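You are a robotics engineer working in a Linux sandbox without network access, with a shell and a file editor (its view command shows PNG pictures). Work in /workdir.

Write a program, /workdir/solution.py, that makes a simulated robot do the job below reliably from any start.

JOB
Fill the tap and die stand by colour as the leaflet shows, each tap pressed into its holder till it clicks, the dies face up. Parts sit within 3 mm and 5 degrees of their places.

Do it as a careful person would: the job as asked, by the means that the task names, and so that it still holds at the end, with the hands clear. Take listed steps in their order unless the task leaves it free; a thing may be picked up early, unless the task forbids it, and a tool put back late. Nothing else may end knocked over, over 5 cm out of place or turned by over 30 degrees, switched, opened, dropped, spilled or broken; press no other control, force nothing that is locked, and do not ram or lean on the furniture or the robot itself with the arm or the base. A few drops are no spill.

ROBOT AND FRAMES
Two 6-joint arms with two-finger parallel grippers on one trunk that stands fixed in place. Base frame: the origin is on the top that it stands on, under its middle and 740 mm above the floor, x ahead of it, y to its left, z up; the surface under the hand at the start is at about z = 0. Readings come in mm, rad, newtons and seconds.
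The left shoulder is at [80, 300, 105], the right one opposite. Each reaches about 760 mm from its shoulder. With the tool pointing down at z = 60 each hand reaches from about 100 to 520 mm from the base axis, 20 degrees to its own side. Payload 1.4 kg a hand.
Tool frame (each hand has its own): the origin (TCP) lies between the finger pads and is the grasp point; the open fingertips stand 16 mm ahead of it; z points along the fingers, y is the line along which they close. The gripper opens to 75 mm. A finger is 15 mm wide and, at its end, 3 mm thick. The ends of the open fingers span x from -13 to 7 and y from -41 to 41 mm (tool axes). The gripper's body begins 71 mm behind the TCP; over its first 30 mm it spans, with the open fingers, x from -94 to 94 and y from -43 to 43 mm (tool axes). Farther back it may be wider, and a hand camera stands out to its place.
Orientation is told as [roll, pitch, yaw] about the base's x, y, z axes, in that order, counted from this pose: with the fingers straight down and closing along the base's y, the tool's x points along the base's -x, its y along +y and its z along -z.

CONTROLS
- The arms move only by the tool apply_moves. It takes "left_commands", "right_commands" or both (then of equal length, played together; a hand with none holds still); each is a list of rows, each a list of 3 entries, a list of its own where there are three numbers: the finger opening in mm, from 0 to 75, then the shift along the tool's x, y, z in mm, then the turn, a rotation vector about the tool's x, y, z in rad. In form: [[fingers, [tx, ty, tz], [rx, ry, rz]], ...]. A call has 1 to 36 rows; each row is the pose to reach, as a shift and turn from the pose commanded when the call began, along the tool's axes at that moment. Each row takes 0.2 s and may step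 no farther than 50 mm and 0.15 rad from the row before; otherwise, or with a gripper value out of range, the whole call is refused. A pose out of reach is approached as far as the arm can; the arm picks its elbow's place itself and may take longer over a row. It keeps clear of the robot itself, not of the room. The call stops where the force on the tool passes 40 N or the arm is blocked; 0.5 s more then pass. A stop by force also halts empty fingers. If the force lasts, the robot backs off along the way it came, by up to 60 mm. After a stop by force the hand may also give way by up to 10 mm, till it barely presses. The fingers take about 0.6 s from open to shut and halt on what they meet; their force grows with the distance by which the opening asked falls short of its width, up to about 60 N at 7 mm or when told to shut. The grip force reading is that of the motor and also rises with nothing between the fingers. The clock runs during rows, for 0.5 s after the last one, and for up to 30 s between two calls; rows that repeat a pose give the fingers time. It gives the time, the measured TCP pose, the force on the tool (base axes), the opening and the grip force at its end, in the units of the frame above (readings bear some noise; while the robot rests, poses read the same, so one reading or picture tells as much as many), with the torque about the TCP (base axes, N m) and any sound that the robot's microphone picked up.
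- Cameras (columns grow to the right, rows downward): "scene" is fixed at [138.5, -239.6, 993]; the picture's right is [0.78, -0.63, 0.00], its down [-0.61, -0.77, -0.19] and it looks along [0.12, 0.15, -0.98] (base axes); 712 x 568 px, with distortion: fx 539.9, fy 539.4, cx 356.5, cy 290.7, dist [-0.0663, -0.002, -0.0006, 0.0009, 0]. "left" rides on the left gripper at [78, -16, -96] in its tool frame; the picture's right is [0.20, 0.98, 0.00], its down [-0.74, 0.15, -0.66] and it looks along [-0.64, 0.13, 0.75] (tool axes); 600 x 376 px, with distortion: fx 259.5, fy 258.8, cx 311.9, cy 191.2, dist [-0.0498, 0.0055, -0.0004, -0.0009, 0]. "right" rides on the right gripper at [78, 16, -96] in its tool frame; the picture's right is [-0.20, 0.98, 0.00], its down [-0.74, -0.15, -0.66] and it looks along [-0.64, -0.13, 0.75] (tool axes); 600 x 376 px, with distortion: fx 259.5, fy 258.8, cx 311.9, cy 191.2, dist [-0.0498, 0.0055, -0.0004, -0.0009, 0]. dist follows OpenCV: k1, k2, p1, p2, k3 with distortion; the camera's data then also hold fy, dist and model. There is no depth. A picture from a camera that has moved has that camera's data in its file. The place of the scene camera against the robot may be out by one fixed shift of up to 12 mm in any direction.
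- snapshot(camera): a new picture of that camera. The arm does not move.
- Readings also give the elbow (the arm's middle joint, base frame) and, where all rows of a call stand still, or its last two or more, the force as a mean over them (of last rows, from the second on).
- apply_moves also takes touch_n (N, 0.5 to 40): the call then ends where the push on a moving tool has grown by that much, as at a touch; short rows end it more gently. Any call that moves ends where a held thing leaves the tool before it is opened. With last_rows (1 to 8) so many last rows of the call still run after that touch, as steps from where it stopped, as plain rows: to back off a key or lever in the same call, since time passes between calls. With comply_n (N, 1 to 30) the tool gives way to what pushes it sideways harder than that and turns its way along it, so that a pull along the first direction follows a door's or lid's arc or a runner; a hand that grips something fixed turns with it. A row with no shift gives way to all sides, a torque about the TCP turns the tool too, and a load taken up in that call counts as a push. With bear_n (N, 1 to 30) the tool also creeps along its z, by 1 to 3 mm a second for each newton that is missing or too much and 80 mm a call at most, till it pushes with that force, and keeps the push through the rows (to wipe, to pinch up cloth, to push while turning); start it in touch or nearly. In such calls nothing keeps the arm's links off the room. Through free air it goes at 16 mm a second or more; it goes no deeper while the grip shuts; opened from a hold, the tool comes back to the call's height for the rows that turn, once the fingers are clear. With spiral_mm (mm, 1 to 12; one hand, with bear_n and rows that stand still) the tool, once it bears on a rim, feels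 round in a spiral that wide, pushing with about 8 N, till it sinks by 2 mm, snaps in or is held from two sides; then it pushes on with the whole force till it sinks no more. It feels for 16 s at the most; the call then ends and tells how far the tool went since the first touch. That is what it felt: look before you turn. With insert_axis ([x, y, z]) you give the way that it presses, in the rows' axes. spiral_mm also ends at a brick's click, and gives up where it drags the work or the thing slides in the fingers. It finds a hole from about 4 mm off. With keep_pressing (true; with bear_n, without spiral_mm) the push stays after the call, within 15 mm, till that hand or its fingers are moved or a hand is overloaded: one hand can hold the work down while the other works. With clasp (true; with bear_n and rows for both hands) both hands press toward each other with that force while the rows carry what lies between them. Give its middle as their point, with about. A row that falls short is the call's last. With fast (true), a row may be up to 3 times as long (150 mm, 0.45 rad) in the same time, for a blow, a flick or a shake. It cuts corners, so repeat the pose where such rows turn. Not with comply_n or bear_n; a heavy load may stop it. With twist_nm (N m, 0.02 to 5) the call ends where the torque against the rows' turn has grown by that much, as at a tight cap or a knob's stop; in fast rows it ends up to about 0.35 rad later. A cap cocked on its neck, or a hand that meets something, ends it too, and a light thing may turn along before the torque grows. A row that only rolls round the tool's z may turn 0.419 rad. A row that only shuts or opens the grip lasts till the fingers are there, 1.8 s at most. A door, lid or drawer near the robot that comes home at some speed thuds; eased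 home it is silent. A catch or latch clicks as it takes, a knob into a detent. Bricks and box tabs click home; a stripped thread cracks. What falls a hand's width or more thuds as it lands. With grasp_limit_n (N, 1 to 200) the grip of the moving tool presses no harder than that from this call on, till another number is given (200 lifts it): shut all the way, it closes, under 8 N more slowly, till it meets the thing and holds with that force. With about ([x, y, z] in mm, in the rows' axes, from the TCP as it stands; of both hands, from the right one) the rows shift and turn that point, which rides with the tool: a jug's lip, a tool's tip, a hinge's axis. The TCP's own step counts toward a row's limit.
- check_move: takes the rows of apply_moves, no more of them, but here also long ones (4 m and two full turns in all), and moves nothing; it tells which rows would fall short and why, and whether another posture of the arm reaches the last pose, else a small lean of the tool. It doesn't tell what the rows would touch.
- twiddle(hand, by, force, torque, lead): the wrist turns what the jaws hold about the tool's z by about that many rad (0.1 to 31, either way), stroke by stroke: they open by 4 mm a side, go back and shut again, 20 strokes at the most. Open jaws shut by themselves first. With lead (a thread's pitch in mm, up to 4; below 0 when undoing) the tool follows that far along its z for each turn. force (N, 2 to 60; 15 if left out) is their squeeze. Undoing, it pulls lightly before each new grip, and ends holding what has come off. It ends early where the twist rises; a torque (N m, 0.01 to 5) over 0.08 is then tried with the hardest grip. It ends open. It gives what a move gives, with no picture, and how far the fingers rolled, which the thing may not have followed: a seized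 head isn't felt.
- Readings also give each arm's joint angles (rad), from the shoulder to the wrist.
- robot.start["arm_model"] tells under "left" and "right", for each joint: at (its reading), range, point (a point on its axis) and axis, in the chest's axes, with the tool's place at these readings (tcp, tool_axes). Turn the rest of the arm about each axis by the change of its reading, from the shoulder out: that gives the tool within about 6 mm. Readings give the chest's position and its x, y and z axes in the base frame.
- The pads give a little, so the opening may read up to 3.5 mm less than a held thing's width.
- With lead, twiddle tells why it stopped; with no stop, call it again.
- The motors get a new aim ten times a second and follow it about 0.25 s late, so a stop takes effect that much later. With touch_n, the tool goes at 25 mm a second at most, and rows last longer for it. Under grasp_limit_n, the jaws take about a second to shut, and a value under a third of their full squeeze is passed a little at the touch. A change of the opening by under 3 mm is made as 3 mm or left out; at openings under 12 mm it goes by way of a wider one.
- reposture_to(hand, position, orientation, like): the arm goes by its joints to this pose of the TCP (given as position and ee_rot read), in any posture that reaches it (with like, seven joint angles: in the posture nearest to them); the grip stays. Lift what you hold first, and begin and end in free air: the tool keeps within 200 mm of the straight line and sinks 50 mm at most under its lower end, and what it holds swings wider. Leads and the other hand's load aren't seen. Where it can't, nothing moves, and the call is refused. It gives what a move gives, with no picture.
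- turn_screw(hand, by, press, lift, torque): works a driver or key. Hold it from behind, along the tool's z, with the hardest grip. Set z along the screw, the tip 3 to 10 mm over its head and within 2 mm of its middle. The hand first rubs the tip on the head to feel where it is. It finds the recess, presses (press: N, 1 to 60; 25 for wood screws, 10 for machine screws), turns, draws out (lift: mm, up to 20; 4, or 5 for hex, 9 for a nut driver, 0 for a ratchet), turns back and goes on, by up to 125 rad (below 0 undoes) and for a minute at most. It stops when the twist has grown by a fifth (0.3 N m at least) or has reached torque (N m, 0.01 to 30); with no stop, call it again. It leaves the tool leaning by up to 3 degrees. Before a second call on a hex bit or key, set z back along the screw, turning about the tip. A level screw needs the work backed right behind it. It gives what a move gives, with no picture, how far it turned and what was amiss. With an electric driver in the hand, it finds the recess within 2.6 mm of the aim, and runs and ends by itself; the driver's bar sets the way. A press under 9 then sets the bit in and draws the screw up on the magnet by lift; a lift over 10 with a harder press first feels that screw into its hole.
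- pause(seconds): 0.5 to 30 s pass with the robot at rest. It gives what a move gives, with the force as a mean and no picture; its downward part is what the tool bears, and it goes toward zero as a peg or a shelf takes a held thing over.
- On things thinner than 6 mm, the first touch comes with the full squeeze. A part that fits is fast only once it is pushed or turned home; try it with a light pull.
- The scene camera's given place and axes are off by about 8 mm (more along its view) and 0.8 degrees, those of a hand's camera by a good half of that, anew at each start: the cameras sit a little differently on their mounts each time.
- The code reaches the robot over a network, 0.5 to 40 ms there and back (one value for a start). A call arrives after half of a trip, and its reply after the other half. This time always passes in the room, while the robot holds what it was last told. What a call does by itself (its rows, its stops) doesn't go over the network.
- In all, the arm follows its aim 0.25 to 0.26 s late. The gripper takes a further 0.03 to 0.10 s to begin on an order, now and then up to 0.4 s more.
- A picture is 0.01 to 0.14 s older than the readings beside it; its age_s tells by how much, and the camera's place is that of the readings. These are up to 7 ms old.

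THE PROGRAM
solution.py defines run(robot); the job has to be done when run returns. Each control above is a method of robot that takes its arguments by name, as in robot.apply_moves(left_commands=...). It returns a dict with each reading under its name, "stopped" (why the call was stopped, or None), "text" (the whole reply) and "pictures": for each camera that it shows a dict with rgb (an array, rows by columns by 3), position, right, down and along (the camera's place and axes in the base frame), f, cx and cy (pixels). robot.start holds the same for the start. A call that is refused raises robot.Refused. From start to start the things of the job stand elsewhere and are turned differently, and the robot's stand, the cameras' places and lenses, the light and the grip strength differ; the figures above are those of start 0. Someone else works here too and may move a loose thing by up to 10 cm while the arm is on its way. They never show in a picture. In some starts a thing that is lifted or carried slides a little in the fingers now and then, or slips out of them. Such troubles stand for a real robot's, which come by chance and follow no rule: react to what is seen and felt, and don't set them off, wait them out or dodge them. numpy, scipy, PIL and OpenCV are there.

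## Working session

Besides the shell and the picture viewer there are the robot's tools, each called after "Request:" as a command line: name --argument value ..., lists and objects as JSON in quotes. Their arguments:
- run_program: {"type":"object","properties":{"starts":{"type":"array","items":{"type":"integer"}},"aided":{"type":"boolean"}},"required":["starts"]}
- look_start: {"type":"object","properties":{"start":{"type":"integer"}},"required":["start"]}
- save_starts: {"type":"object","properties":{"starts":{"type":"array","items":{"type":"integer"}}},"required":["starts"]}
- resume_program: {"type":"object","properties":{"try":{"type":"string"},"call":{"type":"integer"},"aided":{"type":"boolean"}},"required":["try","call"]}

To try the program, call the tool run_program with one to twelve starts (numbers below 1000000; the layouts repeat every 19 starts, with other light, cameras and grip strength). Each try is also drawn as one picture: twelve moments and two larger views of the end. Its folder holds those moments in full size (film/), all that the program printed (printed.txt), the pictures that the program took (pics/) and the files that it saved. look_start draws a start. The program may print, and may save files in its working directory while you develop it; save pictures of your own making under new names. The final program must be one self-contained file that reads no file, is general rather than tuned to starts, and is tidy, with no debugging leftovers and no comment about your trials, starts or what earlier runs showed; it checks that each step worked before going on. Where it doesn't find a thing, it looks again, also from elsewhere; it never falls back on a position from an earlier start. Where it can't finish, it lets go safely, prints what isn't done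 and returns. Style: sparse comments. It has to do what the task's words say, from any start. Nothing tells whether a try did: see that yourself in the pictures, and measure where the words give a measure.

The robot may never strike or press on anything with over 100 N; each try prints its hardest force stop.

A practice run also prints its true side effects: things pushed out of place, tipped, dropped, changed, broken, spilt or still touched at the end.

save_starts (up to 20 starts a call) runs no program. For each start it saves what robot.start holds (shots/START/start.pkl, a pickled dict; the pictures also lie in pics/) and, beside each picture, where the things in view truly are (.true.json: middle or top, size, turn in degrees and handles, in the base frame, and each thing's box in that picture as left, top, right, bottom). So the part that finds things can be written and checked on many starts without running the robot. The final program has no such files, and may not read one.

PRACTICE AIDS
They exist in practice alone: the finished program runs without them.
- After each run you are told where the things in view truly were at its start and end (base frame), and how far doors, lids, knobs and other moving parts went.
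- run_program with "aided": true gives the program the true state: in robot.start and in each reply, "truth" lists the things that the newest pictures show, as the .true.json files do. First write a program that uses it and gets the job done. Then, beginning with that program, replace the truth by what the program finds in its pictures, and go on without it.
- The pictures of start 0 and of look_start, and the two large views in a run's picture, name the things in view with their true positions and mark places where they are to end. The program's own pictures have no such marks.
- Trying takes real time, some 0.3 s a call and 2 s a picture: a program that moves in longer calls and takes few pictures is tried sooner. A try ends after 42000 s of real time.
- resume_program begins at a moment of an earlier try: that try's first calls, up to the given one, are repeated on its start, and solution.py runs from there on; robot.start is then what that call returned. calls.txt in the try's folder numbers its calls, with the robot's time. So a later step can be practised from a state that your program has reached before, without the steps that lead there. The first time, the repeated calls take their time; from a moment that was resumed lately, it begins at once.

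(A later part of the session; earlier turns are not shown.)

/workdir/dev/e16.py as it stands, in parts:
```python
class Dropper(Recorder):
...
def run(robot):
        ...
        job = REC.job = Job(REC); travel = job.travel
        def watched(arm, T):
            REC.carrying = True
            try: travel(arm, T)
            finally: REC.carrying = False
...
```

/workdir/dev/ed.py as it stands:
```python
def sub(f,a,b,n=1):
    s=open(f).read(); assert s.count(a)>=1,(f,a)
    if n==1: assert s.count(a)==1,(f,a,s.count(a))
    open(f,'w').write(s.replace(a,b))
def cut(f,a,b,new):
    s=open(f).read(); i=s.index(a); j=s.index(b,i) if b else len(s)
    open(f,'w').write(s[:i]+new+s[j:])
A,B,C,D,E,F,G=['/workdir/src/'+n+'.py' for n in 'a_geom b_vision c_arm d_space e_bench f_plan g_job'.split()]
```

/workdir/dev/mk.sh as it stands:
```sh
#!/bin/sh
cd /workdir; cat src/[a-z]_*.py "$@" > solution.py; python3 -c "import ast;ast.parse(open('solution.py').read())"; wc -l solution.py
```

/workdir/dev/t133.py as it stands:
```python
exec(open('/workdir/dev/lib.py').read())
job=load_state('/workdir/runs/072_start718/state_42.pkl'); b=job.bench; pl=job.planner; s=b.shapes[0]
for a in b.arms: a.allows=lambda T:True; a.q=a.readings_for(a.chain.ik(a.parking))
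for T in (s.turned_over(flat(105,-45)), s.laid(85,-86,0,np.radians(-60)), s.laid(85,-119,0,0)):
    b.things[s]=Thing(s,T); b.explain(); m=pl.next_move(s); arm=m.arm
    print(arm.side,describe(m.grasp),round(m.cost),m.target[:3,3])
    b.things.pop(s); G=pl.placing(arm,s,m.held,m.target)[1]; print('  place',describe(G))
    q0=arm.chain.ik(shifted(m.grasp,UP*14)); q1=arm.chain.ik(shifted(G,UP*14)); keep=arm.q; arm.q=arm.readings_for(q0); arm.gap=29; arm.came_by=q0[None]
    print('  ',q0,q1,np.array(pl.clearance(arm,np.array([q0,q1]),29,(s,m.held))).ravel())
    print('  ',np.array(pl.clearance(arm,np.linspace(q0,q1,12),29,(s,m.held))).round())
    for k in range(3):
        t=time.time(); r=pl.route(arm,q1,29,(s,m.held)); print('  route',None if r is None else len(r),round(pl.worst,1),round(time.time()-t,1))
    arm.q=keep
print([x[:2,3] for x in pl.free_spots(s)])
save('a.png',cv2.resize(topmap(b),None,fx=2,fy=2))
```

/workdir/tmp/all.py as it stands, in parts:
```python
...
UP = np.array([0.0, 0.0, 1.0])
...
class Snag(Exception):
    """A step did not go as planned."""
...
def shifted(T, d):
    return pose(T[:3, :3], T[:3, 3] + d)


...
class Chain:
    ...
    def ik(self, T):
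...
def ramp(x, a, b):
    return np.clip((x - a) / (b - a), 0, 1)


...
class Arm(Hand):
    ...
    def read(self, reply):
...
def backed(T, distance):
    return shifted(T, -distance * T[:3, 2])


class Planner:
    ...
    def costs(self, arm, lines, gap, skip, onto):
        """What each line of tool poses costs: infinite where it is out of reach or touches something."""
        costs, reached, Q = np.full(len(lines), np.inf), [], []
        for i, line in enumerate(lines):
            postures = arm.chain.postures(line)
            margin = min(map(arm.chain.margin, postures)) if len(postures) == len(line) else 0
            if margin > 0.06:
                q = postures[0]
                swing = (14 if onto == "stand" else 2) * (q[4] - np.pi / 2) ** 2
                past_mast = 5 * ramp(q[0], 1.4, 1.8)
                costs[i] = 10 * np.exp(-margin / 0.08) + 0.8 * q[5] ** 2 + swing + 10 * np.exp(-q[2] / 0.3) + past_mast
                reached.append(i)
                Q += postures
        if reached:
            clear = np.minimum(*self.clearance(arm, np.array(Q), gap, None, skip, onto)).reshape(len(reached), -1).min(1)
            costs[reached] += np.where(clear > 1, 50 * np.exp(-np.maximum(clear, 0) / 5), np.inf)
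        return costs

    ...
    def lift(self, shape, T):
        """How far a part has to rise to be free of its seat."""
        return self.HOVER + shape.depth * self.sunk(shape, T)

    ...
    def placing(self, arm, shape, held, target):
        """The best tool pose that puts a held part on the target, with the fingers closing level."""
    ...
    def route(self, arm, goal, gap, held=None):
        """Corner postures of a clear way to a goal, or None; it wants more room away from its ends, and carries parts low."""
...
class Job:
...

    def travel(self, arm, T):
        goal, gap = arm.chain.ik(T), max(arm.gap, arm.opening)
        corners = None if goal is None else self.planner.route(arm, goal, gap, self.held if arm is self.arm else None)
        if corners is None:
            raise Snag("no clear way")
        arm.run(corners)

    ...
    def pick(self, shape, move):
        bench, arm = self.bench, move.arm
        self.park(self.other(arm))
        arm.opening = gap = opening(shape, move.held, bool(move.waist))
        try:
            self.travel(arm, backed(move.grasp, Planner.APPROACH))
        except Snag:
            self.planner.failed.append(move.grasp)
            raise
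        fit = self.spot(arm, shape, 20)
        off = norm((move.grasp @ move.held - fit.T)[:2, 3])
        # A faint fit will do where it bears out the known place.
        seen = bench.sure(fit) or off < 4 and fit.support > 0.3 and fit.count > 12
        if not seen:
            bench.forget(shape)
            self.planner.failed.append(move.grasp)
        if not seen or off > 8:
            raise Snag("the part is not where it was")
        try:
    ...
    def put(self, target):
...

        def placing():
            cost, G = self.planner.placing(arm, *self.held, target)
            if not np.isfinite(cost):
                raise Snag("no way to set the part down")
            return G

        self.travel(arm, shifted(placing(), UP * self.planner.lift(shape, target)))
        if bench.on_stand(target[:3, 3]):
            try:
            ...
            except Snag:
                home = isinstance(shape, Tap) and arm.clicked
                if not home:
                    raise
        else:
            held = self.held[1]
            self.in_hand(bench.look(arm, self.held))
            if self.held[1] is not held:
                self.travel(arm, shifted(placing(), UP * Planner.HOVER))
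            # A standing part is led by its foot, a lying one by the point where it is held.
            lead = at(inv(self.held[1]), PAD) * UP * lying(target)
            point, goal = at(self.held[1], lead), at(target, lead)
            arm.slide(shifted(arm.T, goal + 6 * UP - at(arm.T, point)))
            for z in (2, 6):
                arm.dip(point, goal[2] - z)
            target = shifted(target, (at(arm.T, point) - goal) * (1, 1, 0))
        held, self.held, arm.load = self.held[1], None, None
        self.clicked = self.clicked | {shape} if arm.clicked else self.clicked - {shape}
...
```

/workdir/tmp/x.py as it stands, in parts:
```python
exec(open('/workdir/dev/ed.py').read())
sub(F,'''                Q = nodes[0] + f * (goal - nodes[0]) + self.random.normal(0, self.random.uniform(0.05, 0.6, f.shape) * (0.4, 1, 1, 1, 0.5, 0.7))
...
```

```bash
cd /workdir && export OMP_NUM_THREADS=1 OPENBLAS_NUM_THREADS=1 && cat > /tmp/p.py <<'E'
exec(open('/workdir/dev/ed.py').read())
sub(F,'past_mast = 5 * ramp(q[0], 1.4, 1.8)','past_mast = 5 * ramp(q[0], 1.4, 1.8) + 40 * ramp(q[0], 1.7, 2.0)')
sub(G,'''    def travel(self, arm, T):
        goal, gap = arm.chain.ik(T), max(arm.gap, arm.opening)
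        corners = None if goal is None else self.planner.route(arm, goal, gap, self.held if arm is self.arm else None)
        if corners is None:
            raise Snag("no clear way")
''','''    def travel(self, arm, T, *grasp):
        """Takes a hand to a pose; where there is no way, the grasp that it leads to is shunned from then on."""
        goal, gap = arm.chain.ik(T), max(arm.gap, arm.opening)
        corners = None if goal is None else self.planner.route(arm, goal, gap, self.held if arm is self.arm else None)
        if corners is None:
            self.planner.failed += grasp
            raise Snag("no clear way")
''')
sub(G,'''        try:
            self.travel(arm, backed(move.grasp, Planner.APPROACH))
        except Snag:
            self.planner.failed.append(move.grasp)
            raise
''','''        self.travel(arm, backed(move.grasp, Planner.APPROACH), move.grasp)
''')
sub(G,'''        def placing():
            cost, G = self.planner.placing(arm, *self.held, target)
            if not np.isfinite(cost):
                raise Snag("no way to set the part down")
            return G

        self.travel(arm, shifted(placing(), UP * self.planner.lift(shape, target)))
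''','''        def carry():
            cost, G = self.planner.placing(arm, *self.held, target)
            if not np.isfinite(cost):
                raise Snag("no way to set the part down")
            self.travel(arm, shifted(G, UP * self.planner.lift(shape, target)), G)

        carry()
''')
sub(G,'''                self.travel(arm, shifted(placing(), UP * Planner.HOVER))
''','''                carry()
''')
sub('/workdir/dev/e16.py','def watched(arm, T):','def watched(arm, T, *g):')
sub('/workdir/dev/e16.py','try: travel(arm, T)','try: travel(arm, T, *g)')
E
python3 /tmp/p.py; sed -i 's/np.radians(-60)), s.laid(85,-119,0,0))/np.radians(120)), s.laid(85,-119,0,np.pi))/' dev/t133.py; python3 dev/t133.py
```

```text
right (yaw 115 tilt 44) 124 [ 85.24 -77.75  15.  ]
  place (yaw -150 tilt -37)
   [ 1.1  -0.36  2.61  0.37  0.97 -0.75] [ 2.14 -0.17  2.59  0.75  2.21 -1.51] [ 27.71  16.91 -16.   -13.95]
   [[ 28.  16.  10.   9.  -2. -11. -25. -29. -23.  -9.  10.  17.]
 [-16. -30. -42. -50. -56. -59. -58. -55. -48. -39. -28. -14.]]
  route None 100 5.9
  route None 100 5.8
  route None 100 4.8
left (yaw -150 tilt 28) 78 [117.25 -25.24  15.  ]
  place (yaw 30 tilt 11)
   [ 1.39  0.38  1.74  0.86  1.1  -1.19] [1.36 0.3  1.81 1.1  1.75 1.89] [ 21.59  27.02 -16.   -15.61]
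   [[ 22.  19.  19.  16.  11.   8. -21. -52. -57. -27.   4.  27.]
 [-16. -17. -17. -15. -13. -12. -12. -12. -13. -14. -15. -16.]]
  route 4 0.0 1.3
  route 4 0.0 0.6
  route 3 0.0 1.4
right (yaw 180 tilt 20) 75 [120.  -35.5  15. ]
  place (yaw 90 tilt 20)
   [ 1.32 -0.25  2.38  1.11  1.22 -1.84] [ 1.33 -0.08  2.26  0.63  1.48 -0.22] [ 30.8   25.11 -16.   -16.  ]
   [[ 31.  22.  17.  15.  17.  18.  10.   5.   3.   7.  16.  25.]
 [-16. -17. -17. -18. -18. -18. -18. -18. -18. -17. -17. -16.]]
  route 2 0.0 0.7
  route 2 0.0 0.7
  route 2 0.0 0.9
[array([ 90., -75.]), array([120., -30.]), array([150., -75.]), array([90., 45.]), array([ 120., -120.]), array([180., -15.])]
```

```bash
cd /workdir && sh dev/mk.sh dev/rec.py dev/e22.py; sed -n '586,592p' runs/068_start726/calls.txt
```

```text
2638 solution.py
586 566.0 s snapshot
587 568.4 s apply_moves
588 572.9 s apply_moves
589 574.2 s apply_moves
590 574.2 s snapshot
591 578.9 s apply_moves
592 582.0 s apply_moves
```

Request:
resume_program --try "068_start726" --call 589 --aided true

```text
start 726: the program ran to its end; ended at 1133 s after 367 calls; force stops 0; side effects: none; picture: runs/073_start726/film.png
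truly, at the start (base frame, mm): yellow tap holder middle [348.0, -346.0, 23.0], turned 85.0 degrees; yellow banded die middle [475.0, 206.0, 6.0], turned -50.0 degrees; red tap holder middle [584.0, -370.0, 23.0], turned 114.0 degrees; red banded die middle [252.0, 82.0, 7.0], turned -82.0 degrees; green tap holder middle [192.0, -276.0, 23.0], turned -133.0 degrees; green banded die middle [419.0, 140.0, 9.0], turned -90.0 degrees; blue tap holder middle [275.0, -386.0, 23.0], turned -150.0 degrees; blue banded die middle [175.0, -10.0, 11.0], turned -58.0 degrees; yellow ringed tap middle [448.0, 65.0, 49.0], turned -94.0 degrees; red ringed tap middle [318.0, 74.0, 54.0], turned -94.0 degrees; green ringed tap middle [513.0, 61.0, 61.0], turned -94.0 degrees; blue ringed tap middle [383.0, 70.0, 64.0], turned -94.0 degrees; knurled nut middle [357.0, 388.0, 86.0], turned -90.0 degrees; scrap tray middle [357.0, 261.0, 15.0], turned -90.0 degrees; chaser middle [333.0, 409.0, 45.0], turned -135.0 degrees; pipe guide middle [357.0, 433.0, 77.0], turned -90.0 degrees
truly, at the end (base frame, mm): yellow tap holder middle [407.0, -50.0, 29.0], turned 135.0 degrees; yellow banded die middle [347.0, -50.0, 27.0], turned 36.0 degrees; red tap holder middle [407.0, -115.0, 29.0], turned -161.0 degrees; red banded die middle [347.0, -115.0, 29.0], turned 162.0 degrees; green tap holder middle [407.0, -182.0, 29.0], turned -135.0 degrees; green banded die middle [347.0, -182.0, 31.0], turned -58.0 degrees; blue tap holder middle [407.0, -253.0, 29.0], turned -69.0 degrees; blue banded die middle [347.0, -254.0, 33.0], turned -120.0 degrees; yellow ringed tap middle [407.0, -50.0, 72.0], turned -50.0 degrees; red ringed tap middle [407.0, -115.0, 77.0], turned -132.0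 degrees; green ringed tap middle [407.0, -182.0, 84.0], turned -112.0 degrees; blue ringed tap middle [407.0, -253.0, 87.0], turned -138.0 degrees; knurled nut middle [357.0, 388.0, 86.0], turned -90.0 degrees; die head cover middle [357.0, 433.0, 71.0], turned -90.0 degrees; scrap tray middle [356.0, 261.0, 15.0], turned -91.0 degrees; draining block middle [417.0, 68.0, 14.0], turned -93.0 degrees
All dies, holders and taps are in place.
real time 1168
```

```bash
cd /workdir && grep -v "stops so far\|seated?\|pulse\|in hand\|ERR\|  stand\|miss \[\|lower\|witness\|  holder\|sink\|press" runs/073_start726/notes.txt | cut -c1-170 | head -70
```

```text
  49   locate [(0.08, array([425., -71.,  19.]), 99), (0.07, array([424., -71.,  21.]), 108), (0.07, array([418., -73.,  33.]), 113)]
  53   locate [(0.22, array([425., -71.,  19.]), 99), (0.18, array([424., -71.,  21.]), 108), (0.13, array([428., -71.,   6.]), 89)]
  60   locate [(0.94, array([430., -71.,   6.]), 89), (0.94, array([430., -71.,   6.]), 89), (0.92, array([430., -71.,   6.]), 89)]
  60   found [430.1 -70.9   5.8] 89
  60   TRUE yellow ringed tap [444.0, -68.0, 5.0] tilt 90 [0.0, 11.0]
  67 red tap right (yaw 68 tilt 20) 3.2 [ 394.6 -118.4   28. ] None
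  69   spot 0.78 30 [-1.9  0.3 -0.1]
  71   spot 0.85 32 [-1.  -1.2 -0.1]
  71   at grasp [  0.5   4.3 -14. ]
  74   spot 0.89 34 [-0.5 -0.9 -0. ]
  74   at grasp [-0.   0.9  1.1]
  75   gap 12.6 50.6
 102 REMARK None ['heard: snap']
 107   TRUE red ringed tap [407.0, -115.0, 77.0] tilt 0 [28.0, 126.0]
 110 blue tap right (yaw 49 tilt 27) 5.5 [ 394.5 -257.7   28. ] None
 112   spot 0.8 30 [-1.4 -0.3 -0.1]
 114   spot 0.82 31 [-1.2  0.1 -0.1]
 114   at grasp [  6.5   6.8 -12.5]
 117   spot 0.83 32 [-0.5 -0.4  0.1]
 117   at grasp [ 1.4 -1.4 -0.2]
 118   gap 20.6 49.8
 143 REMARK None ['heard: snap']
 148   TRUE blue ringed tap [407.0, -253.0, 87.0] tilt 0 [28.0, 146.0]
 149 MAKE ROOM inf None
 149 yellow tap right (yaw -84 tilt -18) 112.0 [39.5 75.   4.9] CRAMPED 70 lean -8 skew 0
 151   spot 0.81 34 [ 0.3 -1.   1.2]
 155   spot 0.86 36 [ 1.2 -0.7  0.9]
 155   at grasp [  0.9   4.7 -12. ]
 159   spot 0.76 32 [ 4.2 -0.5  0.8]
 159   at grasp [ 2.2 -0.  -0.8]
 161   gap 8.8 50.8
 177 yellow tap left (yaw 0 tilt -37) 44.9 [395.2 -53.6  28. ] None
 180   spot 0.8 34 [ 4.4 -4.8 -0.4]
 182   spot 0.75 32 [ 0.4 -0.7  0.3]
 182   at grasp [ -7.6  -2.6 -10.1]
 184   spot 0.71 30 [-0.3 -0.7 -0.5]
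 184   at grasp [-0.9 -0.7  0.9]
 186   gap 8.8 50.2
 211 SNAG the part has turned in the fingers
 211   TRUE yellow ringed tap [411.0, -56.0, 103.0] tilt 5 [59.0, 148.0]
 241 yellow tap right (yaw 36 tilt 20) 3.1 [395.2 -53.6  28. ] None
 244   spot 0.87 31 [-2.9 -1.7  1.8]
 246   spot 0.85 31 [-2.6 -2.5  2.3]
 246   at grasp [  3.    1.3 -15.4]
 250   spot 0.83 31 [-3.1 -1.5  2.8]
 250   at grasp [0.5 0.2 1. ]
 251   gap 8.8 50.1
 273   nudge [ -3.1  -1.8 -10.2]
 280 REMARK None ['heard: snap']
 285   TRUE yellow ringed tap [407.0, -50.0, 72.0] tilt 0 [28.0, 116.0]
 286 green tap right (yaw 38 tilt 36) 13.5 [ 394.7 -185.6   28. ] None
 288   spot 0.84 32 [-1.4  0.5 -0.1]
 290   spot 0.85 32 [ 0.9  0.4 -0. ]
 290   at grasp [  6.1   3.4 -16.5]
 294   spot 0.87 33 [0.6 1.3 0.1]
 294   at grasp [1.8 1.4 4.1]
 296   spot 0.88 34 [0.2 1.6 0.1]
 296   at grasp [0.5 0.2 1.1]
 297   gap 16.8 50.0
 300 SNAG the arm met something
 300   TRUE green ringed tap [512.0, 60.0, 83.0] tilt 1 [27.0, 139.0]
 328 green tap right (yaw 18 tilt 20) 2.9 [ 394.8 -185.5   28. ] None
 330   spot 0.71 24 [-0.8  0.6  0.7]
 332   spot 0.8 27 [ 0.2 -0.9  0.1]
 332   at grasp [  5.8   2.1 -11.6]
 334   spot 0.79 27 [ 0.6 -1.1  0. ]
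 334   at grasp [1.5 0.3 0.4]
 335   gap 16.8 49.7
 356 REMARK None ['heard: snap']
 361   TRUE green ringed tap [407.0, -182.0, 84.0] tilt 0 [28.0, 140.0]
```

```bash
cd /workdir && python3 dev/final.py && cp tmp/final.py solution.py && cp tmp/final.py tmp/final_v16.py && rm -rf tmp/src_v16 && cp -r src tmp/src_v16 && awk 'length>132{print FILENAME": "FNR": "length}' solution.py; wc -l solution.py; python3 -m pyflakes solution.py 2>/dev/null; grep -n "say(\|show(\|truth\|#D\|open(" solution.py
```

```text
undefined set()
unused defs []
unused imports []
unused attrs set()
unused const RED
unused const BLUE
unused local likeness {'T', 'view'}
unused local bite {'tilt', 'T'}
unused local bite {'tilt'}
unused local outline {'eye'}
lines 2425 longest [130, 131, 131, 131, 131, 131, 132, 132, 133, 134, 135, 136] over 140: 0
solution.py: 1181: 135
solution.py: 1695: 136
solution.py: 1736: 134
solution.py: 1989: 133
2425 solution.py
```

Request:
run_program --starts '[728,729,730,731,732,733,734,735,736,737,738,739]'

```text
start 728: the program ran to its end; ended at 589 s after 576 calls; force stops 0; side effects: none; picture: runs/074_start728/film.png
truly, at the start (base frame, mm): yellow tap holder middle [270.0, -623.0, 23.0], turned -120.0 degrees; yellow banded die middle [563.0, -126.0, 6.0], turned 24.0 degrees; red tap holder middle [454.0, -359.0, 23.0], turned 103.0 degrees; red banded die middle [320.0, -103.0, 7.0], turned -70.0 degrees; green tap holder middle [135.0, -540.0, 23.0], turned 107.0 degrees; green banded die middle [430.0, -126.0, 9.0], turned -165.0 degrees; blue tap holder middle [453.0, -603.0, 23.0], turned 71.0 degrees; blue banded die middle [173.0, -167.0, 11.0], turned 148.0 degrees; yellow ringed tap middle [402.0, -194.0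, 49.0], turned -90.0 degrees; red ringed tap middle [272.0, -194.0, 54.0], turned -90.0 degrees; green ringed tap middle [467.0, -194.0, 61.0], turned -90.0 degrees; blue ringed tap middle [337.0, -194.0, 64.0], turned -90.0 degrees; knurled nut middle [357.0, 228.0, 86.0], turned -90.0 degrees; chaser middle [381.0, 207.0, 45.0], turned 45.0 degrees; pipe guide middle [357.0, 183.0, 77.0], turned -90.0 degrees; die head cover middle [357.0, 183.0, 71.0], turned -90.0 degrees
truly, at the end (base frame, mm): yellow tap holder middle [407.0, -300.0, 29.0], turned 166.0 degrees; yellow banded die middle [347.0, -300.0, 27.0], turned 30.0 degrees; red tap holder middle [407.0, -365.0, 29.0], turned 53.0 degrees; red banded die middle [347.0, -365.0, 29.0], turned -69.0 degrees; green tap holder middle [407.0, -432.0, 29.0], turned 146.0 degrees; green banded die middle [347.0, -432.0, 31.0], turned 63.0 degrees; blue tap holder middle [407.0, -504.0, 29.0], turned 79.0 degrees; blue banded die middle [347.0, -504.0, 33.0], turned 15.0 degrees; yellow ringed tap middle [407.0, -300.0, 72.0], turned -150.0 degrees; red ringed tap middle [407.0, -365.0, 77.0], turned -103.0 degrees; green ringed tap middle [407.0, -432.0, 84.0], turned -124.0 degrees; blue ringed tap middle [407.0, -504.0, 87.0], turned -142.0 degrees; planet pin middle [250.0, 385.0, 36.0], turned -90.0 degrees; knurled nut middle [357.0, 228.0, 86.0], turned -90.0 degrees; planet pin middle [250.0, 432.0, 36.0], turned -90.0 degrees; pipe guide middle [357.0, 183.0, 77.0], turned -90.0 degrees
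All dies, holders and taps are in place.

start 729: the program ran to its end; ended at 834 s after 719 calls; force stops 0; side effects: none; picture: runs/074_start729/film.png
truly, at the start (base frame, mm): yellow tap holder middle [323.0, -386.0, 23.0], turned -74.0 degrees; yellow banded die middle [341.0, 188.0, 6.0], turned -76.0 degrees; red tap holder middle [399.0, -154.0, 23.0], turned 154.0 degrees; red banded die middle [267.0, 127.0, 7.0], turned 98.0 degrees; green tap holder middle [183.0, -362.0, 23.0], turned 143.0 degrees; green banded die middle [447.0, 117.0, 9.0], turned -125.0 degrees; blue tap holder middle [372.0, -238.0, 23.0], turned -161.0 degrees; blue banded die middle [8.0, 100.0, 11.0], turned 53.0 degrees; yellow ringed tap middle [302.0, 56.0, 49.0], turned -90.0 degrees; red ringed tap middle [172.0, 56.0, 54.0], turned -90.0 degrees; green ringed tap middle [367.0, 56.0, 61.0], turned -90.0 degrees; blue ringed tap middle [237.0, 56.0, 64.0], turned -90.0 degrees; knurled nut middle [257.0, 388.0, 86.0], turned -90.0 degrees; scrap tray middle [257.0, 261.0, 15.0], turned -90.0 degrees; die head leaflet middle [566.0, 378.0, 133.0], turned -90.0 degrees; tap set leaflet middle [566.0, -183.0, 133.0], turned -89.0 degrees
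truly, at the end (base frame, mm): yellow tap holder middle [307.0, -50.0, 29.0], turned -6.0 degrees; yellow banded die middle [247.0, -50.0, 27.0], turned -128.0 degrees; red tap holder middle [307.0, -115.0, 29.0], turned 108.0 degrees; red banded die middle [247.0, -115.0, 29.0], turned -96.0 degrees; green tap holder middle [306.0, -182.0, 29.0], turned 25.0 degrees; green banded die middle [247.0, -182.0, 31.0], turned -76.0 degrees; blue tap holder middle [307.0, -254.0, 29.0], turned -150.0 degrees; blue banded die middle [248.0, -254.0, 33.0], turned 134.0 degrees; yellow ringed tap middle [307.0, -50.0, 72.0], turned -110.0 degrees; red ringed tap middle [307.0, -115.0, 77.0], turned -139.0 degrees; green ringed tap middle [306.0, -182.0, 84.0], turned -114.0 degrees; blue ringed tap middle [307.0, -254.0, 87.0], turned -141.0 degrees; knurled nut middle [257.0, 388.0, 86.0], turned -90.0 degrees; pipe guide middle [257.0, 433.0, 77.0], turned -90.0 degrees; die head cover middle [257.0, 433.0, 71.0], turned -90.0 degrees; chaser middle [233.0, 409.0, 45.0], turned -135.0 degrees
All dies, holders and taps are in place.

start 730: the program ran to its end; ended at 840 s after 776 calls; force stops 0; side effects: none; picture: runs/074_start730/film.png
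truly, at the start (base frame, mm): yellow tap holder middle [227.0, -341.0, 23.0], turned -78.0 degrees; yellow banded die middle [409.0, 270.0, 6.0], turned 149.0 degrees; red tap holder middle [427.0, -324.0, 23.0], turned 177.0 degrees; red banded die middle [244.0, 126.0, 7.0], turned -97.0 degrees; green tap holder middle [212.0, -118.0, 23.0], turned -126.0 degrees; green banded die middle [462.0, 146.0, 9.0], turned -98.0 degrees; blue tap holder middle [346.0, -385.0, 23.0], turned -79.0 degrees; blue banded die middle [112.0, 103.0, 11.0], turned 137.0 degrees; yellow ringed tap middle [340.0, 54.0, 49.0], turned -89.0 degrees; red ringed tap middle [210.0, 52.0, 54.0], turned -89.0 degrees; green ringed tap middle [405.0, 55.0, 61.0], turned -89.0 degrees; blue ringed tap middle [275.0, 53.0, 64.0], turned -89.0 degrees; knurled nut middle [307.0, 388.0, 86.0], turned -90.0 degrees; scrap tray middle [307.0, 261.0, 15.0], turned -90.0 degrees; chaser middle [331.0, 409.0, 45.0], turned -45.0 degrees; pipe guide middle [307.0, 433.0, 77.0], turned -90.0 degrees
truly, at the end (base frame, mm): yellow tap holder middle [357.0, -50.0, 29.0], turned 161.0 degrees; yellow banded die middle [297.0, -50.0, 27.0], turned 159.0 degrees; red tap holder middle [357.0, -115.0, 29.0], turned -148.0 degrees; red banded die middle [297.0, -115.0, 29.0], turned -172.0 degrees; green tap holder middle [357.0, -182.0, 29.0], turned -154.0 degrees; green banded die middle [297.0, -182.0, 31.0], turned -166.0 degrees; blue tap holder middle [357.0, -254.0, 29.0], turned -99.0 degrees; blue banded die middle [297.0, -254.0, 33.0], turned 173.0 degrees; yellow ringed tap middle [357.0, -50.0, 72.0], turned -77.0 degrees; red ringed tap middle [357.0, -115.0, 77.0], turned -136.0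 degrees; green ringed tap middle [357.0, -182.0, 84.0], turned -112.0 degrees; blue ringed tap middle [357.0, -254.0, 87.0], turned -138.0 degrees; knurled nut middle [307.0, 388.0, 86.0], turned -90.0 degrees; pipe guide middle [307.0, 433.0, 77.0], turned -90.0 degrees; die head cover middle [307.0, 433.0, 71.0], turned -90.0 degrees; chaser middle [331.0, 409.0, 45.0], turned -45.0 degrees
All dies, holders and taps are in place.

start 731: the program ran to its end; ended at 1111 s after 1013 calls; force stops 0; side effects: none; picture: runs/074_start731/film.png
truly, at the start (base frame, mm): yellow tap holder middle [331.0, -399.0, 23.0], turned 94.0 degrees; yellow banded die middle [495.0, 239.0, 6.0], turned -157.0 degrees; red tap holder middle [484.0, -196.0, 23.0], turned -39.0 degrees; red banded die middle [388.0, 130.0, 7.0], turned 88.0 degrees; green tap holder middle [226.0, -376.0, 23.0], turned 49.0 degrees; green banded die middle [457.0, 151.0, 9.0], turned -87.0 degrees; blue tap holder middle [493.0, -388.0, 23.0], turned -32.0 degrees; blue banded die middle [211.0, 180.0, 11.0], turned 167.0 degrees; yellow ringed tap middle [370.0, 62.0, 49.0], turned -87.0 degrees; red ringed tap middle [240.0, 55.0, 54.0], turned -87.0 degrees; green ringed tap middle [435.0, 66.0, 61.0], turned -87.0 degrees; blue ringed tap middle [305.0, 58.0, 64.0], turned -87.0 degrees; knurled nut middle [357.0, 388.0, 86.0], turned -90.0 degrees; scrap tray middle [357.0, 261.0, 15.0], turned -90.0 degrees; chaser middle [333.0, 409.0, 45.0], turned -135.0 degrees; pipe guide middle [357.0, 433.0, 77.0], turned -90.0 degrees
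truly, at the end (base frame, mm): yellow tap holder middle [407.0, -50.0, 29.0], turned 127.0 degrees; yellow banded die middle [347.0, -50.0, 27.0], turned -177.0 degrees; red tap holder middle [407.0, -115.0, 29.0], turned -83.0 degrees; red banded die middle [347.0, -115.0, 29.0], turned 27.0 degrees; green tap holder middle [407.0, -182.0, 29.0], turned -2.0 degrees; green banded die middle [347.0, -182.0, 31.0], turned -148.0 degrees; blue tap holder middle [407.0, -253.0, 29.0], turned -91.0 degrees; blue banded die middle [347.0, -254.0, 33.0], turned 38.0 degrees; yellow ringed tap middle [407.0, -50.0, 72.0], turned -88.0 degrees; red ringed tap middle [407.0, -115.0, 77.0], turned -133.0 degrees; green ringed tap middle [407.0, -182.0, 84.0], turned -100.0 degrees; blue ringed tap middle [407.0, -253.0, 87.0], turned -136.0 degrees; knurled nut middle [357.0, 388.0, 86.0], turned -90.0 degrees; chaser middle [333.0, 409.0, 45.0], turned -135.0 degrees; pipe guide middle [357.0, 433.0, 77.0], turned -90.0 degrees; die head cover middle [357.0, 433.0, 71.0], turned -90.0 degrees
All dies, holders and taps are in place.

start 732: the program ran to its end; ended at 727 s after 682 calls; force stops 0; side effects: none; picture: runs/074_start732/film.png
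truly, at the start (base frame, mm): yellow tap holder middle [328.0, -430.0, 23.0], turned -158.0 degrees; yellow banded die middle [526.0, -21.0, 6.0], turned 164.0 degrees; red tap holder middle [585.0, -405.0, 23.0], turned -6.0 degrees; red banded die middle [299.0, 68.0, 7.0], turned -9.0 degrees; green tap holder middle [154.0, -330.0, 23.0], turned 20.0 degrees; green banded die middle [412.0, 89.0, 9.0], turned -102.0 degrees; blue tap holder middle [446.0, -428.0, 23.0], turned -121.0 degrees; blue banded die middle [211.0, 96.0, 11.0], turned 150.0 degrees; yellow ringed tap middle [402.0, 6.0, 49.0], turned -90.0 degrees; red ringed tap middle [272.0, 6.0, 54.0], turned -90.0 degrees; green ringed tap middle [467.0, 6.0, 61.0], turned -90.0 degrees; blue ringed tap middle [337.0, 6.0, 64.0], turned -90.0 degrees; knurled nut middle [357.0, 338.0, 86.0], turned -90.0 degrees; chaser middle [381.0, 359.0, 45.0], turned -45.0 degrees; pipe guide middle [357.0, 383.0, 77.0], turned -90.0 degrees; die head cover middle [357.0, 383.0, 71.0], turned -90.0 degrees
truly, at the end (base frame, mm): yellow tap holder middle [407.0, -100.0, 29.0], turned -77.0 degrees; yellow banded die middle [347.0, -100.0, 27.0], turned 116.0 degrees; red tap holder middle [407.0, -165.0, 29.0], turned 20.0 degrees; red banded die middle [347.0, -165.0, 29.0], turned -77.0 degrees; green tap holder middle [407.0, -232.0, 29.0], turned 33.0 degrees; green banded die middle [347.0, -233.0, 31.0], turned -77.0 degrees; blue tap holder middle [407.0, -304.0, 29.0], turned -55.0 degrees; blue banded die middle [347.0, -304.0, 33.0], turned 44.0 degrees; yellow ringed tap middle [407.0, -100.0, 72.0], turned -90.0 degrees; red ringed tap middle [407.0, -165.0, 77.0], turned -154.0 degrees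; green ringed tap middle [407.0, -232.0, 84.0], turned -114.0 degrees; blue ringed tap middle [407.0, -304.0, 87.0], turned -140.0 degrees; knurled nut middle [357.0, 338.0, 86.0], turned -90.0 degrees; pipe guide middle [357.0, 383.0, 77.0], turned -90.0 degrees; die head cover middle [357.0, 383.0, 71.0], turned -90.0 degrees; knurled nut middle [357.0, 428.0, 86.0], turned -90.0 degrees
All dies, holders and taps are in place.

start 733: the program ran to its end; ended at 710 s after 684 calls; force stops 0; side effects: none; picture: runs/074_start733/film.png
truly, at the start (base frame, mm): yellow tap holder middle [254.0, -361.0, 23.0], turned -48.0 degrees; yellow banded die middle [582.0, 79.0, 6.0], turned -24.0 degrees; red tap holder middle [480.0, -307.0, 23.0], turned -113.0 degrees; green tap holder middle [343.0, -440.0, 23.0], turned -101.0 degrees; green banded die middle [491.0, 96.0, 9.0], turned -64.0 degrees; blue tap holder middle [488.0, -433.0, 23.0], turned 98.0 degrees; blue banded die middle [155.0, 47.0, 11.0], turned 101.0 degrees; red ringed tap middle [272.0, 6.0, 54.0], turned -90.0 degrees; blue ringed tap middle [337.0, 6.0, 64.0], turned -90.0 degrees; knurled nut middle [357.0, 338.0, 86.0], turned -90.0 degrees; pipe guide middle [357.0, 383.0, 77.0], turned -90.0 degrees; die head cover middle [357.0, 383.0, 71.0], turned -90.0 degrees; chaser middle [333.0, 359.0, 45.0], turned -135.0 degrees; chaser middle [381.0, 407.0, 45.0], turned 45.0 degrees; scrap tray middle [357.0, 211.0, 15.0], turned -90.0 degrees; knurled nut middle [357.0, 428.0, 86.0], turned -90.0 degrees
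truly, at the end (base frame, mm): yellow tap holder middle [407.0, -100.0, 29.0], turned -36.0 degrees; yellow banded die middle [347.0, -100.0, 27.0], turned -1.0 degrees; red tap holder middle [407.0, -165.0, 29.0], turned -138.0 degrees; red banded die middle [347.0, -165.0, 29.0], turned -157.0 degrees; green tap holder middle [407.0, -232.0, 29.0], turned 123.0 degrees; green banded die middle [347.0, -232.0, 31.0], turned 141.0 degrees; blue tap holder middle [407.0, -304.0, 29.0], turned 175.0 degrees; blue banded die middle [347.0, -304.0, 33.0], turned -10.0 degrees; yellow ringed tap middle [407.0, -100.0, 72.0], turned -90.0 degrees; red ringed tap middle [407.0, -165.0, 77.0], turned -148.0 degrees; green ringed tap middle [407.0, -232.0, 84.0], turned -114.0 degrees; blue ringed tap middle [407.0, -304.0, 87.0], turned -138.0 degrees; knurled nut middle [357.0, 338.0, 86.0], turned -90.0 degrees; pipe guide middle [357.0, 383.0, 77.0], turned -90.0 degrees; chaser middle [333.0, 359.0, 45.0], turned -135.0 degrees; die head cover middle [357.0, 383.0, 71.0], turned -90.0 degrees
All dies, holders and taps are in place.

start 734: the program ran to its end; ended at 534 s after 516 calls; force stops 0; side effects: none; picture: runs/074_start734/film.png
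truly, at the start (base frame, mm): yellow tap holder middle [221.0, -611.0, 23.0], turned 133.0 degrees; yellow banded die middle [528.0, -105.0, 6.0], turned -128.0 degrees; red tap holder middle [484.0, -591.0, 23.0], turned 113.0 degrees; red banded die middle [286.0, -110.0, 7.0], turned 42.0 degrees; green tap holder middle [125.0, -453.0, 23.0], turned -135.0 degrees; green banded die middle [404.0, -111.0, 9.0], turned -94.0 degrees; blue banded die middle [149.0, -135.0, 11.0], turned -131.0 degrees; yellow ringed tap middle [400.0, -197.0, 49.0], turned -92.0 degrees; red ringed tap middle [270.0, -192.0, 54.0], turned -92.0 degrees; green ringed tap middle [465.0, -199.0, 61.0], turned -92.0 degrees; blue ringed tap middle [335.0, -194.0, 64.0], turned -92.0 degrees; knurled nut middle [357.0, 228.0, 86.0], turned -90.0 degrees; pipe guide middle [357.0, 183.0, 77.0], turned -90.0 degrees; die head cover middle [357.0, 183.0, 71.0], turned -90.0 degrees; draining block middle [368.0, -196.0, 14.0], turned -92.0 degrees; chaser middle [381.0, 159.0, 45.0], turned -45.0 degrees
truly, at the end (base frame, mm): yellow tap holder middle [407.0, -300.0, 29.0], turned 92.0 degrees; yellow banded die middle [347.0, -300.0, 27.0], turned -150.0 degrees; red tap holder middle [407.0, -365.0, 29.0], turned 101.0 degrees; red banded die middle [346.0, -365.0, 29.0], turned -24.0 degrees; green tap holder middle [407.0, -432.0, 29.0], turned -62.0 degrees; green banded die middle [347.0, -432.0, 31.0], turned -138.0 degrees; blue tap holder middle [407.0, -504.0, 29.0], turned 55.0 degrees; blue banded die middle [347.0, -505.0, 33.0], turned 139.0 degrees; yellow ringed tap middle [407.0, -300.0, 72.0], turned -146.0 degrees; red ringed tap middle [407.0, -365.0, 77.0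], turned -106.0 degrees; green ringed tap middle [407.0, -432.0, 84.0], turned -128.0 degrees; blue ringed tap middle [407.0, -504.0, 87.0], turned -146.0 degrees; knurled nut middle [357.0, 228.0, 86.0], turned -90.0 degrees; planet pin middle [250.0, 385.0, 36.0], turned -90.0 degrees; planet pin middle [250.0, 432.0, 36.0], turned -90.0 degrees; pipe guide middle [357.0, 183.0, 77.0], turned -90.0 degrees
All dies, holders and taps are in place.

start 735: the program ran to its end; ended at 598 s after 534 calls; force stops 0; side effects: none; picture: runs/074_start735/film.png
truly, at the start (base frame, mm): yellow tap holder middle [334.0, -374.0, 23.0], turned 25.0 degrees; yellow banded die middle [526.0, 75.0, 6.0], turned -61.0 degrees; red tap holder middle [484.0, -220.0, 23.0], turned 6.0 degrees; red banded die middle [372.0, 81.0, 7.0], turned -126.0 degrees; green banded die middle [448.0, 78.0, 9.0], turned -88.0 degrees; blue tap holder middle [492.0, -365.0, 23.0], turned -115.0 degrees; blue banded die middle [163.0, -25.0, 11.0], turned 43.0 degrees; yellow ringed tap middle [383.0, 9.0, 49.0], turned -89.0 degrees; red ringed tap middle [253.0, 8.0, 54.0], turned -89.0 degrees; green ringed tap middle [448.0, 10.0, 61.0], turned -89.0 degrees; blue ringed tap middle [318.0, 8.0, 64.0], turned -89.0 degrees; knurled nut middle [357.0, 338.0, 86.0], turned -90.0 degrees; pipe guide middle [357.0, 383.0, 77.0], turned -90.0 degrees; die head cover middle [357.0, 383.0, 71.0], turned -90.0 degrees; chaser middle [381.0, 407.0, 45.0], turned 45.0 degrees; scrap tray middle [357.0, 211.0, 15.0], turned -90.0 degrees
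truly, at the end (base frame, mm): yellow tap holder middle [407.0, -100.0, 29.0], turned 119.0 degrees; yellow banded die middle [347.0, -100.0, 27.0], turned -53.0 degrees; red tap holder middle [407.0, -165.0, 29.0], turned -32.0 degrees; red banded die middle [347.0, -165.0, 29.0], turned 173.0 degrees; green tap holder middle [407.0, -232.0, 29.0], turned 2.0 degrees; green banded die middle [347.0, -232.0, 31.0], turned -145.0 degrees; blue tap holder middle [407.0, -304.0, 29.0], turned -120.0 degrees; blue banded die middle [347.0, -304.0, 33.0], turned 8.0 degrees; yellow ringed tap middle [407.0, -100.0, 72.0], turned -91.0 degrees; red ringed tap middle [407.0, -165.0, 77.0], turned -153.0 degrees; green ringed tap middle [407.0, -232.0, 84.0], turned -115.0 degrees; blue ringed tap middle [407.0, -304.0, 87.0], turned -142.0 degrees; knurled nut middle [357.0, 338.0, 86.0], turned -90.0 degrees; die head cover middle [357.0, 383.0, 71.0], turned -90.0 degrees; scrap tray middle [357.0, 211.0, 15.0], turned -90.0 degrees; draining block middle [351.0, 9.0, 14.0], turned -90.0 degrees
All dies, holders and taps are in place.

start 736: the program ran to its end; ended at 603 s after 555 calls; force stops 0; side effects: none; picture: runs/074_start736/film.png
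truly, at the start (base frame, mm): yellow tap holder middle [428.0, -390.0, 23.0], turned -25.0 degrees; yellow banded die middle [496.0, 104.0, 6.0], turned -132.0 degrees; red tap holder middle [513.0, -453.0, 23.0], turned -42.0 degrees; red banded die middle [230.0, 89.0, 7.0], turned -36.0 degrees; green tap holder middle [238.0, -251.0, 23.0], turned -147.0 degrees; green banded die middle [430.0, 82.0, 9.0], turned -103.0 degrees; blue tap holder middle [265.0, -404.0, 23.0], turned 118.0 degrees; blue banded die middle [108.0, 27.0, 11.0], turned -20.0 degrees; yellow ringed tap middle [437.0, 9.0, 49.0], turned -89.0 degrees; red ringed tap middle [307.0, 7.0, 54.0], turned -89.0 degrees; green ringed tap middle [502.0, 9.0, 61.0], turned -89.0 degrees; blue ringed tap middle [372.0, 8.0, 64.0], turned -89.0 degrees; knurled nut middle [357.0, 338.0, 86.0], turned -90.0 degrees; chaser middle [381.0, 359.0, 45.0], turned -45.0 degrees; pipe guide middle [357.0, 383.0, 77.0], turned -90.0 degrees; die head cover middle [357.0, 383.0, 71.0], turned -90.0 degrees
truly, at the end (base frame, mm): yellow tap holder middle [407.0, -100.0, 29.0], turned 32.0 degrees; yellow banded die middle [347.0, -100.0, 27.0], turned -174.0 degrees; red tap holder middle [407.0, -165.0, 29.0], turned 79.0 degrees; red banded die middle [347.0, -165.0, 29.0], turned -77.0 degrees; green tap holder middle [407.0, -232.0, 29.0], turned -127.0 degrees; green banded die middle [347.0, -232.0, 31.0], turned -148.0 degrees; blue tap holder middle [407.0, -304.0, 29.0], turned 122.0 degrees; blue banded die middle [346.0, -304.0, 33.0], turned -41.0 degrees; yellow ringed tap middle [407.0, -100.0, 72.0], turned -88.0 degrees; red ringed tap middle [407.0, -165.0, 77.0], turned -144.0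 degrees; green ringed tap middle [407.0, -232.0, 84.0], turned -113.0 degrees; blue ringed tap middle [407.0, -304.0, 87.0], turned -135.0 degrees; knurled nut middle [357.0, 338.0, 86.0], turned -90.0 degrees; pipe guide middle [357.0, 383.0, 77.0], turned -90.0 degrees; die head cover middle [357.0, 383.0, 71.0], turned -90.0 degrees; knurled nut middle [357.0, 428.0, 86.0], turned -90.0 degrees
All dies, holders and taps are in place.

start 737: the program ran to its end; ended at 663 s after 639 calls; force stops 0; side effects: none; picture: runs/074_start737/film.png
truly, at the start (base frame, mm): yellow tap holder middle [163.0, -246.0, 23.0], turned -96.0 degrees; yellow banded die middle [466.0, 190.0, 6.0], turned 85.0 degrees; red tap holder middle [437.0, -343.0, 23.0], turned 8.0 degrees; red banded die middle [280.0, 145.0, 7.0], turned -102.0 degrees; green tap holder middle [279.0, -352.0, 23.0], turned -157.0 degrees; green banded die middle [383.0, 155.0, 9.0], turned -84.0 degrees; blue tap holder middle [431.0, -265.0, 23.0], turned -86.0 degrees; blue banded die middle [44.0, 110.0, 11.0], turned 98.0 degrees; yellow ringed tap middle [323.0, 63.0, 49.0], turned -94.0 degrees; red ringed tap middle [193.0, 72.0, 54.0], turned -94.0 degrees; green ringed tap middle [388.0, 59.0, 61.0], turned -94.0 degrees; blue ringed tap middle [258.0, 68.0, 64.0], turned -94.0 degrees; knurled nut middle [307.0, 388.0, 86.0], turned -90.0 degrees; scrap tray middle [307.0, 261.0, 15.0], turned -90.0 degrees; chaser middle [331.0, 409.0, 45.0], turned -45.0 degrees; pipe guide middle [307.0, 433.0, 77.0], turned -90.0 degrees
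truly, at the end (base frame, mm): yellow tap holder middle [357.0, -49.0, 29.0], turned -136.0 degrees; yellow banded die middle [297.0, -50.0, 27.0], turned 127.0 degrees; red tap holder middle [357.0, -115.0, 29.0], turned 72.0 degrees; red banded die middle [297.0, -115.0, 29.0], turned -150.0 degrees; green tap holder middle [357.0, -182.0, 29.0], turned 168.0 degrees; green banded die middle [297.0, -182.0, 31.0], turned 170.0 degrees; blue tap holder middle [357.0, -254.0, 29.0], turned -71.0 degrees; blue banded die middle [297.0, -254.0, 33.0], turned 99.0 degrees; yellow ringed tap middle [357.0, -49.0, 72.0], turned -113.0 degrees; red ringed tap middle [357.0, -115.0, 77.0], turned -134.0 degrees; green ringed tap middle [357.0, -182.0, 84.0], turned -122.0 degrees; blue ringed tap middle [357.0, -254.0, 87.0], turned -146.0 degrees; knurled nut middle [307.0, 388.0, 86.0], turned -90.0 degrees; pipe guide middle [307.0, 433.0, 77.0], turned -90.0 degrees; die head cover middle [307.0, 433.0, 71.0], turned -90.0 degrees; chaser middle [331.0, 409.0, 45.0], turned -45.0 degrees
All dies, holders and taps are in place.

start 738: the program ran to its end; ended at 631 s after 591 calls; force stops 0; side effects: none; picture: runs/074_start738/film.png
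truly, at the start (base frame, mm): yellow tap holder middle [238.0, -354.0, 23.0], turned -124.0 degrees; yellow banded die middle [492.0, 187.0, 6.0], turned 35.0 degrees; red tap holder middle [561.0, -396.0, 23.0], turned -4.0 degrees; red banded die middle [312.0, 104.0, 7.0], turned -93.0 degrees; green tap holder middle [228.0, -181.0, 23.0], turned -46.0 degrees; green banded die middle [426.0, 86.0, 9.0], turned 55.0 degrees; blue tap holder middle [484.0, -243.0, 23.0], turned 114.0 degrees; blue banded die middle [113.0, 54.0, 11.0], turned -170.0 degrees; yellow ringed tap middle [368.0, -8.0, 49.0], turned -95.0 degrees; red ringed tap middle [239.0, 3.0, 54.0], turned -95.0 degrees; green ringed tap middle [433.0, -14.0, 61.0], turned -95.0 degrees; blue ringed tap middle [304.0, -3.0, 64.0], turned -95.0 degrees; knurled nut middle [357.0, 338.0, 86.0], turned -90.0 degrees; chaser middle [381.0, 359.0, 45.0], turned -45.0 degrees; pipe guide middle [357.0, 383.0, 77.0], turned -90.0 degrees; die head cover middle [357.0, 383.0, 71.0], turned -90.0 degrees
truly, at the end (base frame, mm): yellow tap holder middle [407.0, -100.0, 29.0], turned -63.0 degrees; yellow banded die middle [347.0, -100.0, 27.0], turned -17.0 degrees; red tap holder middle [407.0, -165.0, 29.0], turned 56.0 degrees; red banded die middle [347.0, -165.0, 29.0], turned -18.0 degrees; green tap holder middle [407.0, -232.0, 29.0], turned -99.0 degrees; green banded die middle [347.0, -232.0, 31.0], turned 70.0 degrees; blue tap holder middle [407.0, -304.0, 29.0], turned 117.0 degrees; blue banded die middle [346.0, -304.0, 33.0], turned 59.0 degrees; yellow ringed tap middle [407.0, -100.0, 72.0], turned -85.0 degrees; red ringed tap middle [407.0, -165.0, 77.0], turned -148.0 degrees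; green ringed tap middle [407.0, -232.0, 84.0], turned -121.0 degrees; blue ringed tap middle [407.0, -304.0, 87.0], turned -149.0 degrees; knurled nut middle [357.0, 338.0, 86.0], turned -90.0 degrees; pipe guide middle [357.0, 383.0, 77.0], turned -90.0 degrees; die head cover middle [357.0, 383.0, 71.0], turned -90.0 degrees; knurled nut middle [357.0, 428.0, 86.0], turned -90.0 degrees
All dies, holders and taps are in place.

start 739: the program ran to its end; ended at 774 s after 704 calls; force stops 0; side effects: none; picture: runs/074_start739/film.png
truly, at the start (base frame, mm): yellow tap holder middle [344.0, -419.0, 23.0], turned -1.0 degrees; yellow banded die middle [663.0, 6.0, 6.0], turned -27.0 degrees; red tap holder middle [493.0, -341.0, 23.0], turned 150.0 degrees; red banded die middle [346.0, 85.0, 7.0], turned -70.0 degrees; green tap holder middle [207.0, -247.0, 23.0], turned 82.0 degrees; green banded die middle [540.0, 35.0, 9.0], turned -71.0 degrees; blue tap holder middle [486.0, -436.0, 23.0], turned 61.0 degrees; blue banded die middle [154.0, 183.0, 11.0], turned 77.0 degrees; yellow ringed tap middle [321.0, 1.0, 49.0], turned -83.0 degrees; red ringed tap middle [192.0, -16.0, 54.0], turned -83.0 degrees; green ringed tap middle [385.0, 9.0, 61.0], turned -83.0 degrees; blue ringed tap middle [256.0, -8.0, 64.0], turned -83.0 degrees; knurled nut middle [357.0, 338.0, 86.0], turned -90.0 degrees; pipe guide middle [357.0, 383.0, 77.0], turned -90.0 degrees; die head cover middle [357.0, 383.0, 71.0], turned -90.0 degrees; chaser middle [381.0, 407.0, 45.0], turned 45.0 degrees
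truly, at the end (base frame, mm): yellow tap holder middle [407.0, -100.0, 29.0], turned -56.0 degrees; yellow banded die middle [347.0, -101.0, 27.0], turned -71.0 degrees; red tap holder middle [407.0, -165.0, 29.0], turned 116.0 degrees; red banded die middle [347.0, -165.0, 29.0], turned -62.0 degrees; green tap holder middle [407.0, -232.0, 29.0], turned 61.0 degrees; green banded die middle [347.0, -232.0, 31.0], turned -57.0 degrees; blue tap holder middle [407.0, -304.0, 29.0], turned 150.0 degrees; blue banded die middle [347.0, -304.0, 33.0], turned -14.0 degrees; yellow ringed tap middle [407.0, -100.0, 72.0], turned -90.0 degrees; red ringed tap middle [407.0, -165.0, 77.0], turned -153.0 degrees; green ringed tap middle [407.0, -232.0, 84.0], turned -114.0 degrees; blue ringed tap middle [407.0, -304.0, 87.0], turned -141.0 degrees; knurled nut middle [357.0, 338.0, 86.0], turned -90.0 degrees; pipe guide middle [357.0, 383.0, 77.0], turned -90.0 degrees; die head cover middle [357.0, 383.0, 71.0], turned -90.0 degrees; scrap tray middle [357.0, 211.0, 15.0], turned -90.0 degrees
All dies, holders and taps are in place.
```

```bash
cd /workdir && export OMP_NUM_THREADS=1 OPENBLAS_NUM_THREADS=1 && cat dev/ends.py; cat dev/late.py; python3 dev/late.py 074; python3 dev/ends.py 074
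```

```text
import sys,cv2,glob,os,numpy as np
ims=[]
for d in sorted(sum((glob.glob('/workdir/runs/%s*'%a) for a in sys.argv[1:]),[])):
    fs=sorted(glob.glob(d+'/pics/*.png'),key=lambda f:int(os.path.basename(f).split('_')[0]))[-2:]
    for f in fs:
        im=np.ascontiguousarray(cv2.imread(f)[::-1,::-1][96:376,100:500])
        im=cv2.resize(im,(400,280))
        cv2.putText(im,d[-3:],(5,20),0,0.7,(0,255,255),2); ims.append(im)
while len(ims)%4: ims.append(ims[0]*0)
cv2.imwrite('/workdir/tmp/a.png',np.vstack([np.hstack(ims[i:i+4]) for i in range(0,len(ims),4)]))
import sys,glob,os
for d in sorted(sum((glob.glob('/workdir/runs/%s*'%a) for a in sys.argv[1:]),[])):
    ns=sorted((int(os.path.basename(f).split('_')[0]),os.path.basename(f).split('_')[1][:-4]) for f in glob.glob(d+'/pics/*.png'))
    print(os.path.basename(d),'late scene:',[n for n,c in ns if c=='scene' and n>50][:6],'last:',[n for n,c in ns[-2:]])
074_start728 late scene: [] last: [611, 613]
074_start729 late scene: [] last: [757, 759]
074_start730 late scene: [] last: [817, 819]
074_start731 late scene: [] last: [1058, 1060]
074_start732 late scene: [] last: [718, 721]
074_start733 late scene: [] last: [721, 723]
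074_start734 late scene: [] last: [548, 551]
074_start735 late scene: [] last: [568, 570]
074_start736 late scene: [] last: [590, 592]
074_start737 late scene: [] last: [674, 677]
074_start738 late scene: [] last: [627, 629]
074_start739 late scene: [] last: [742, 744]
```

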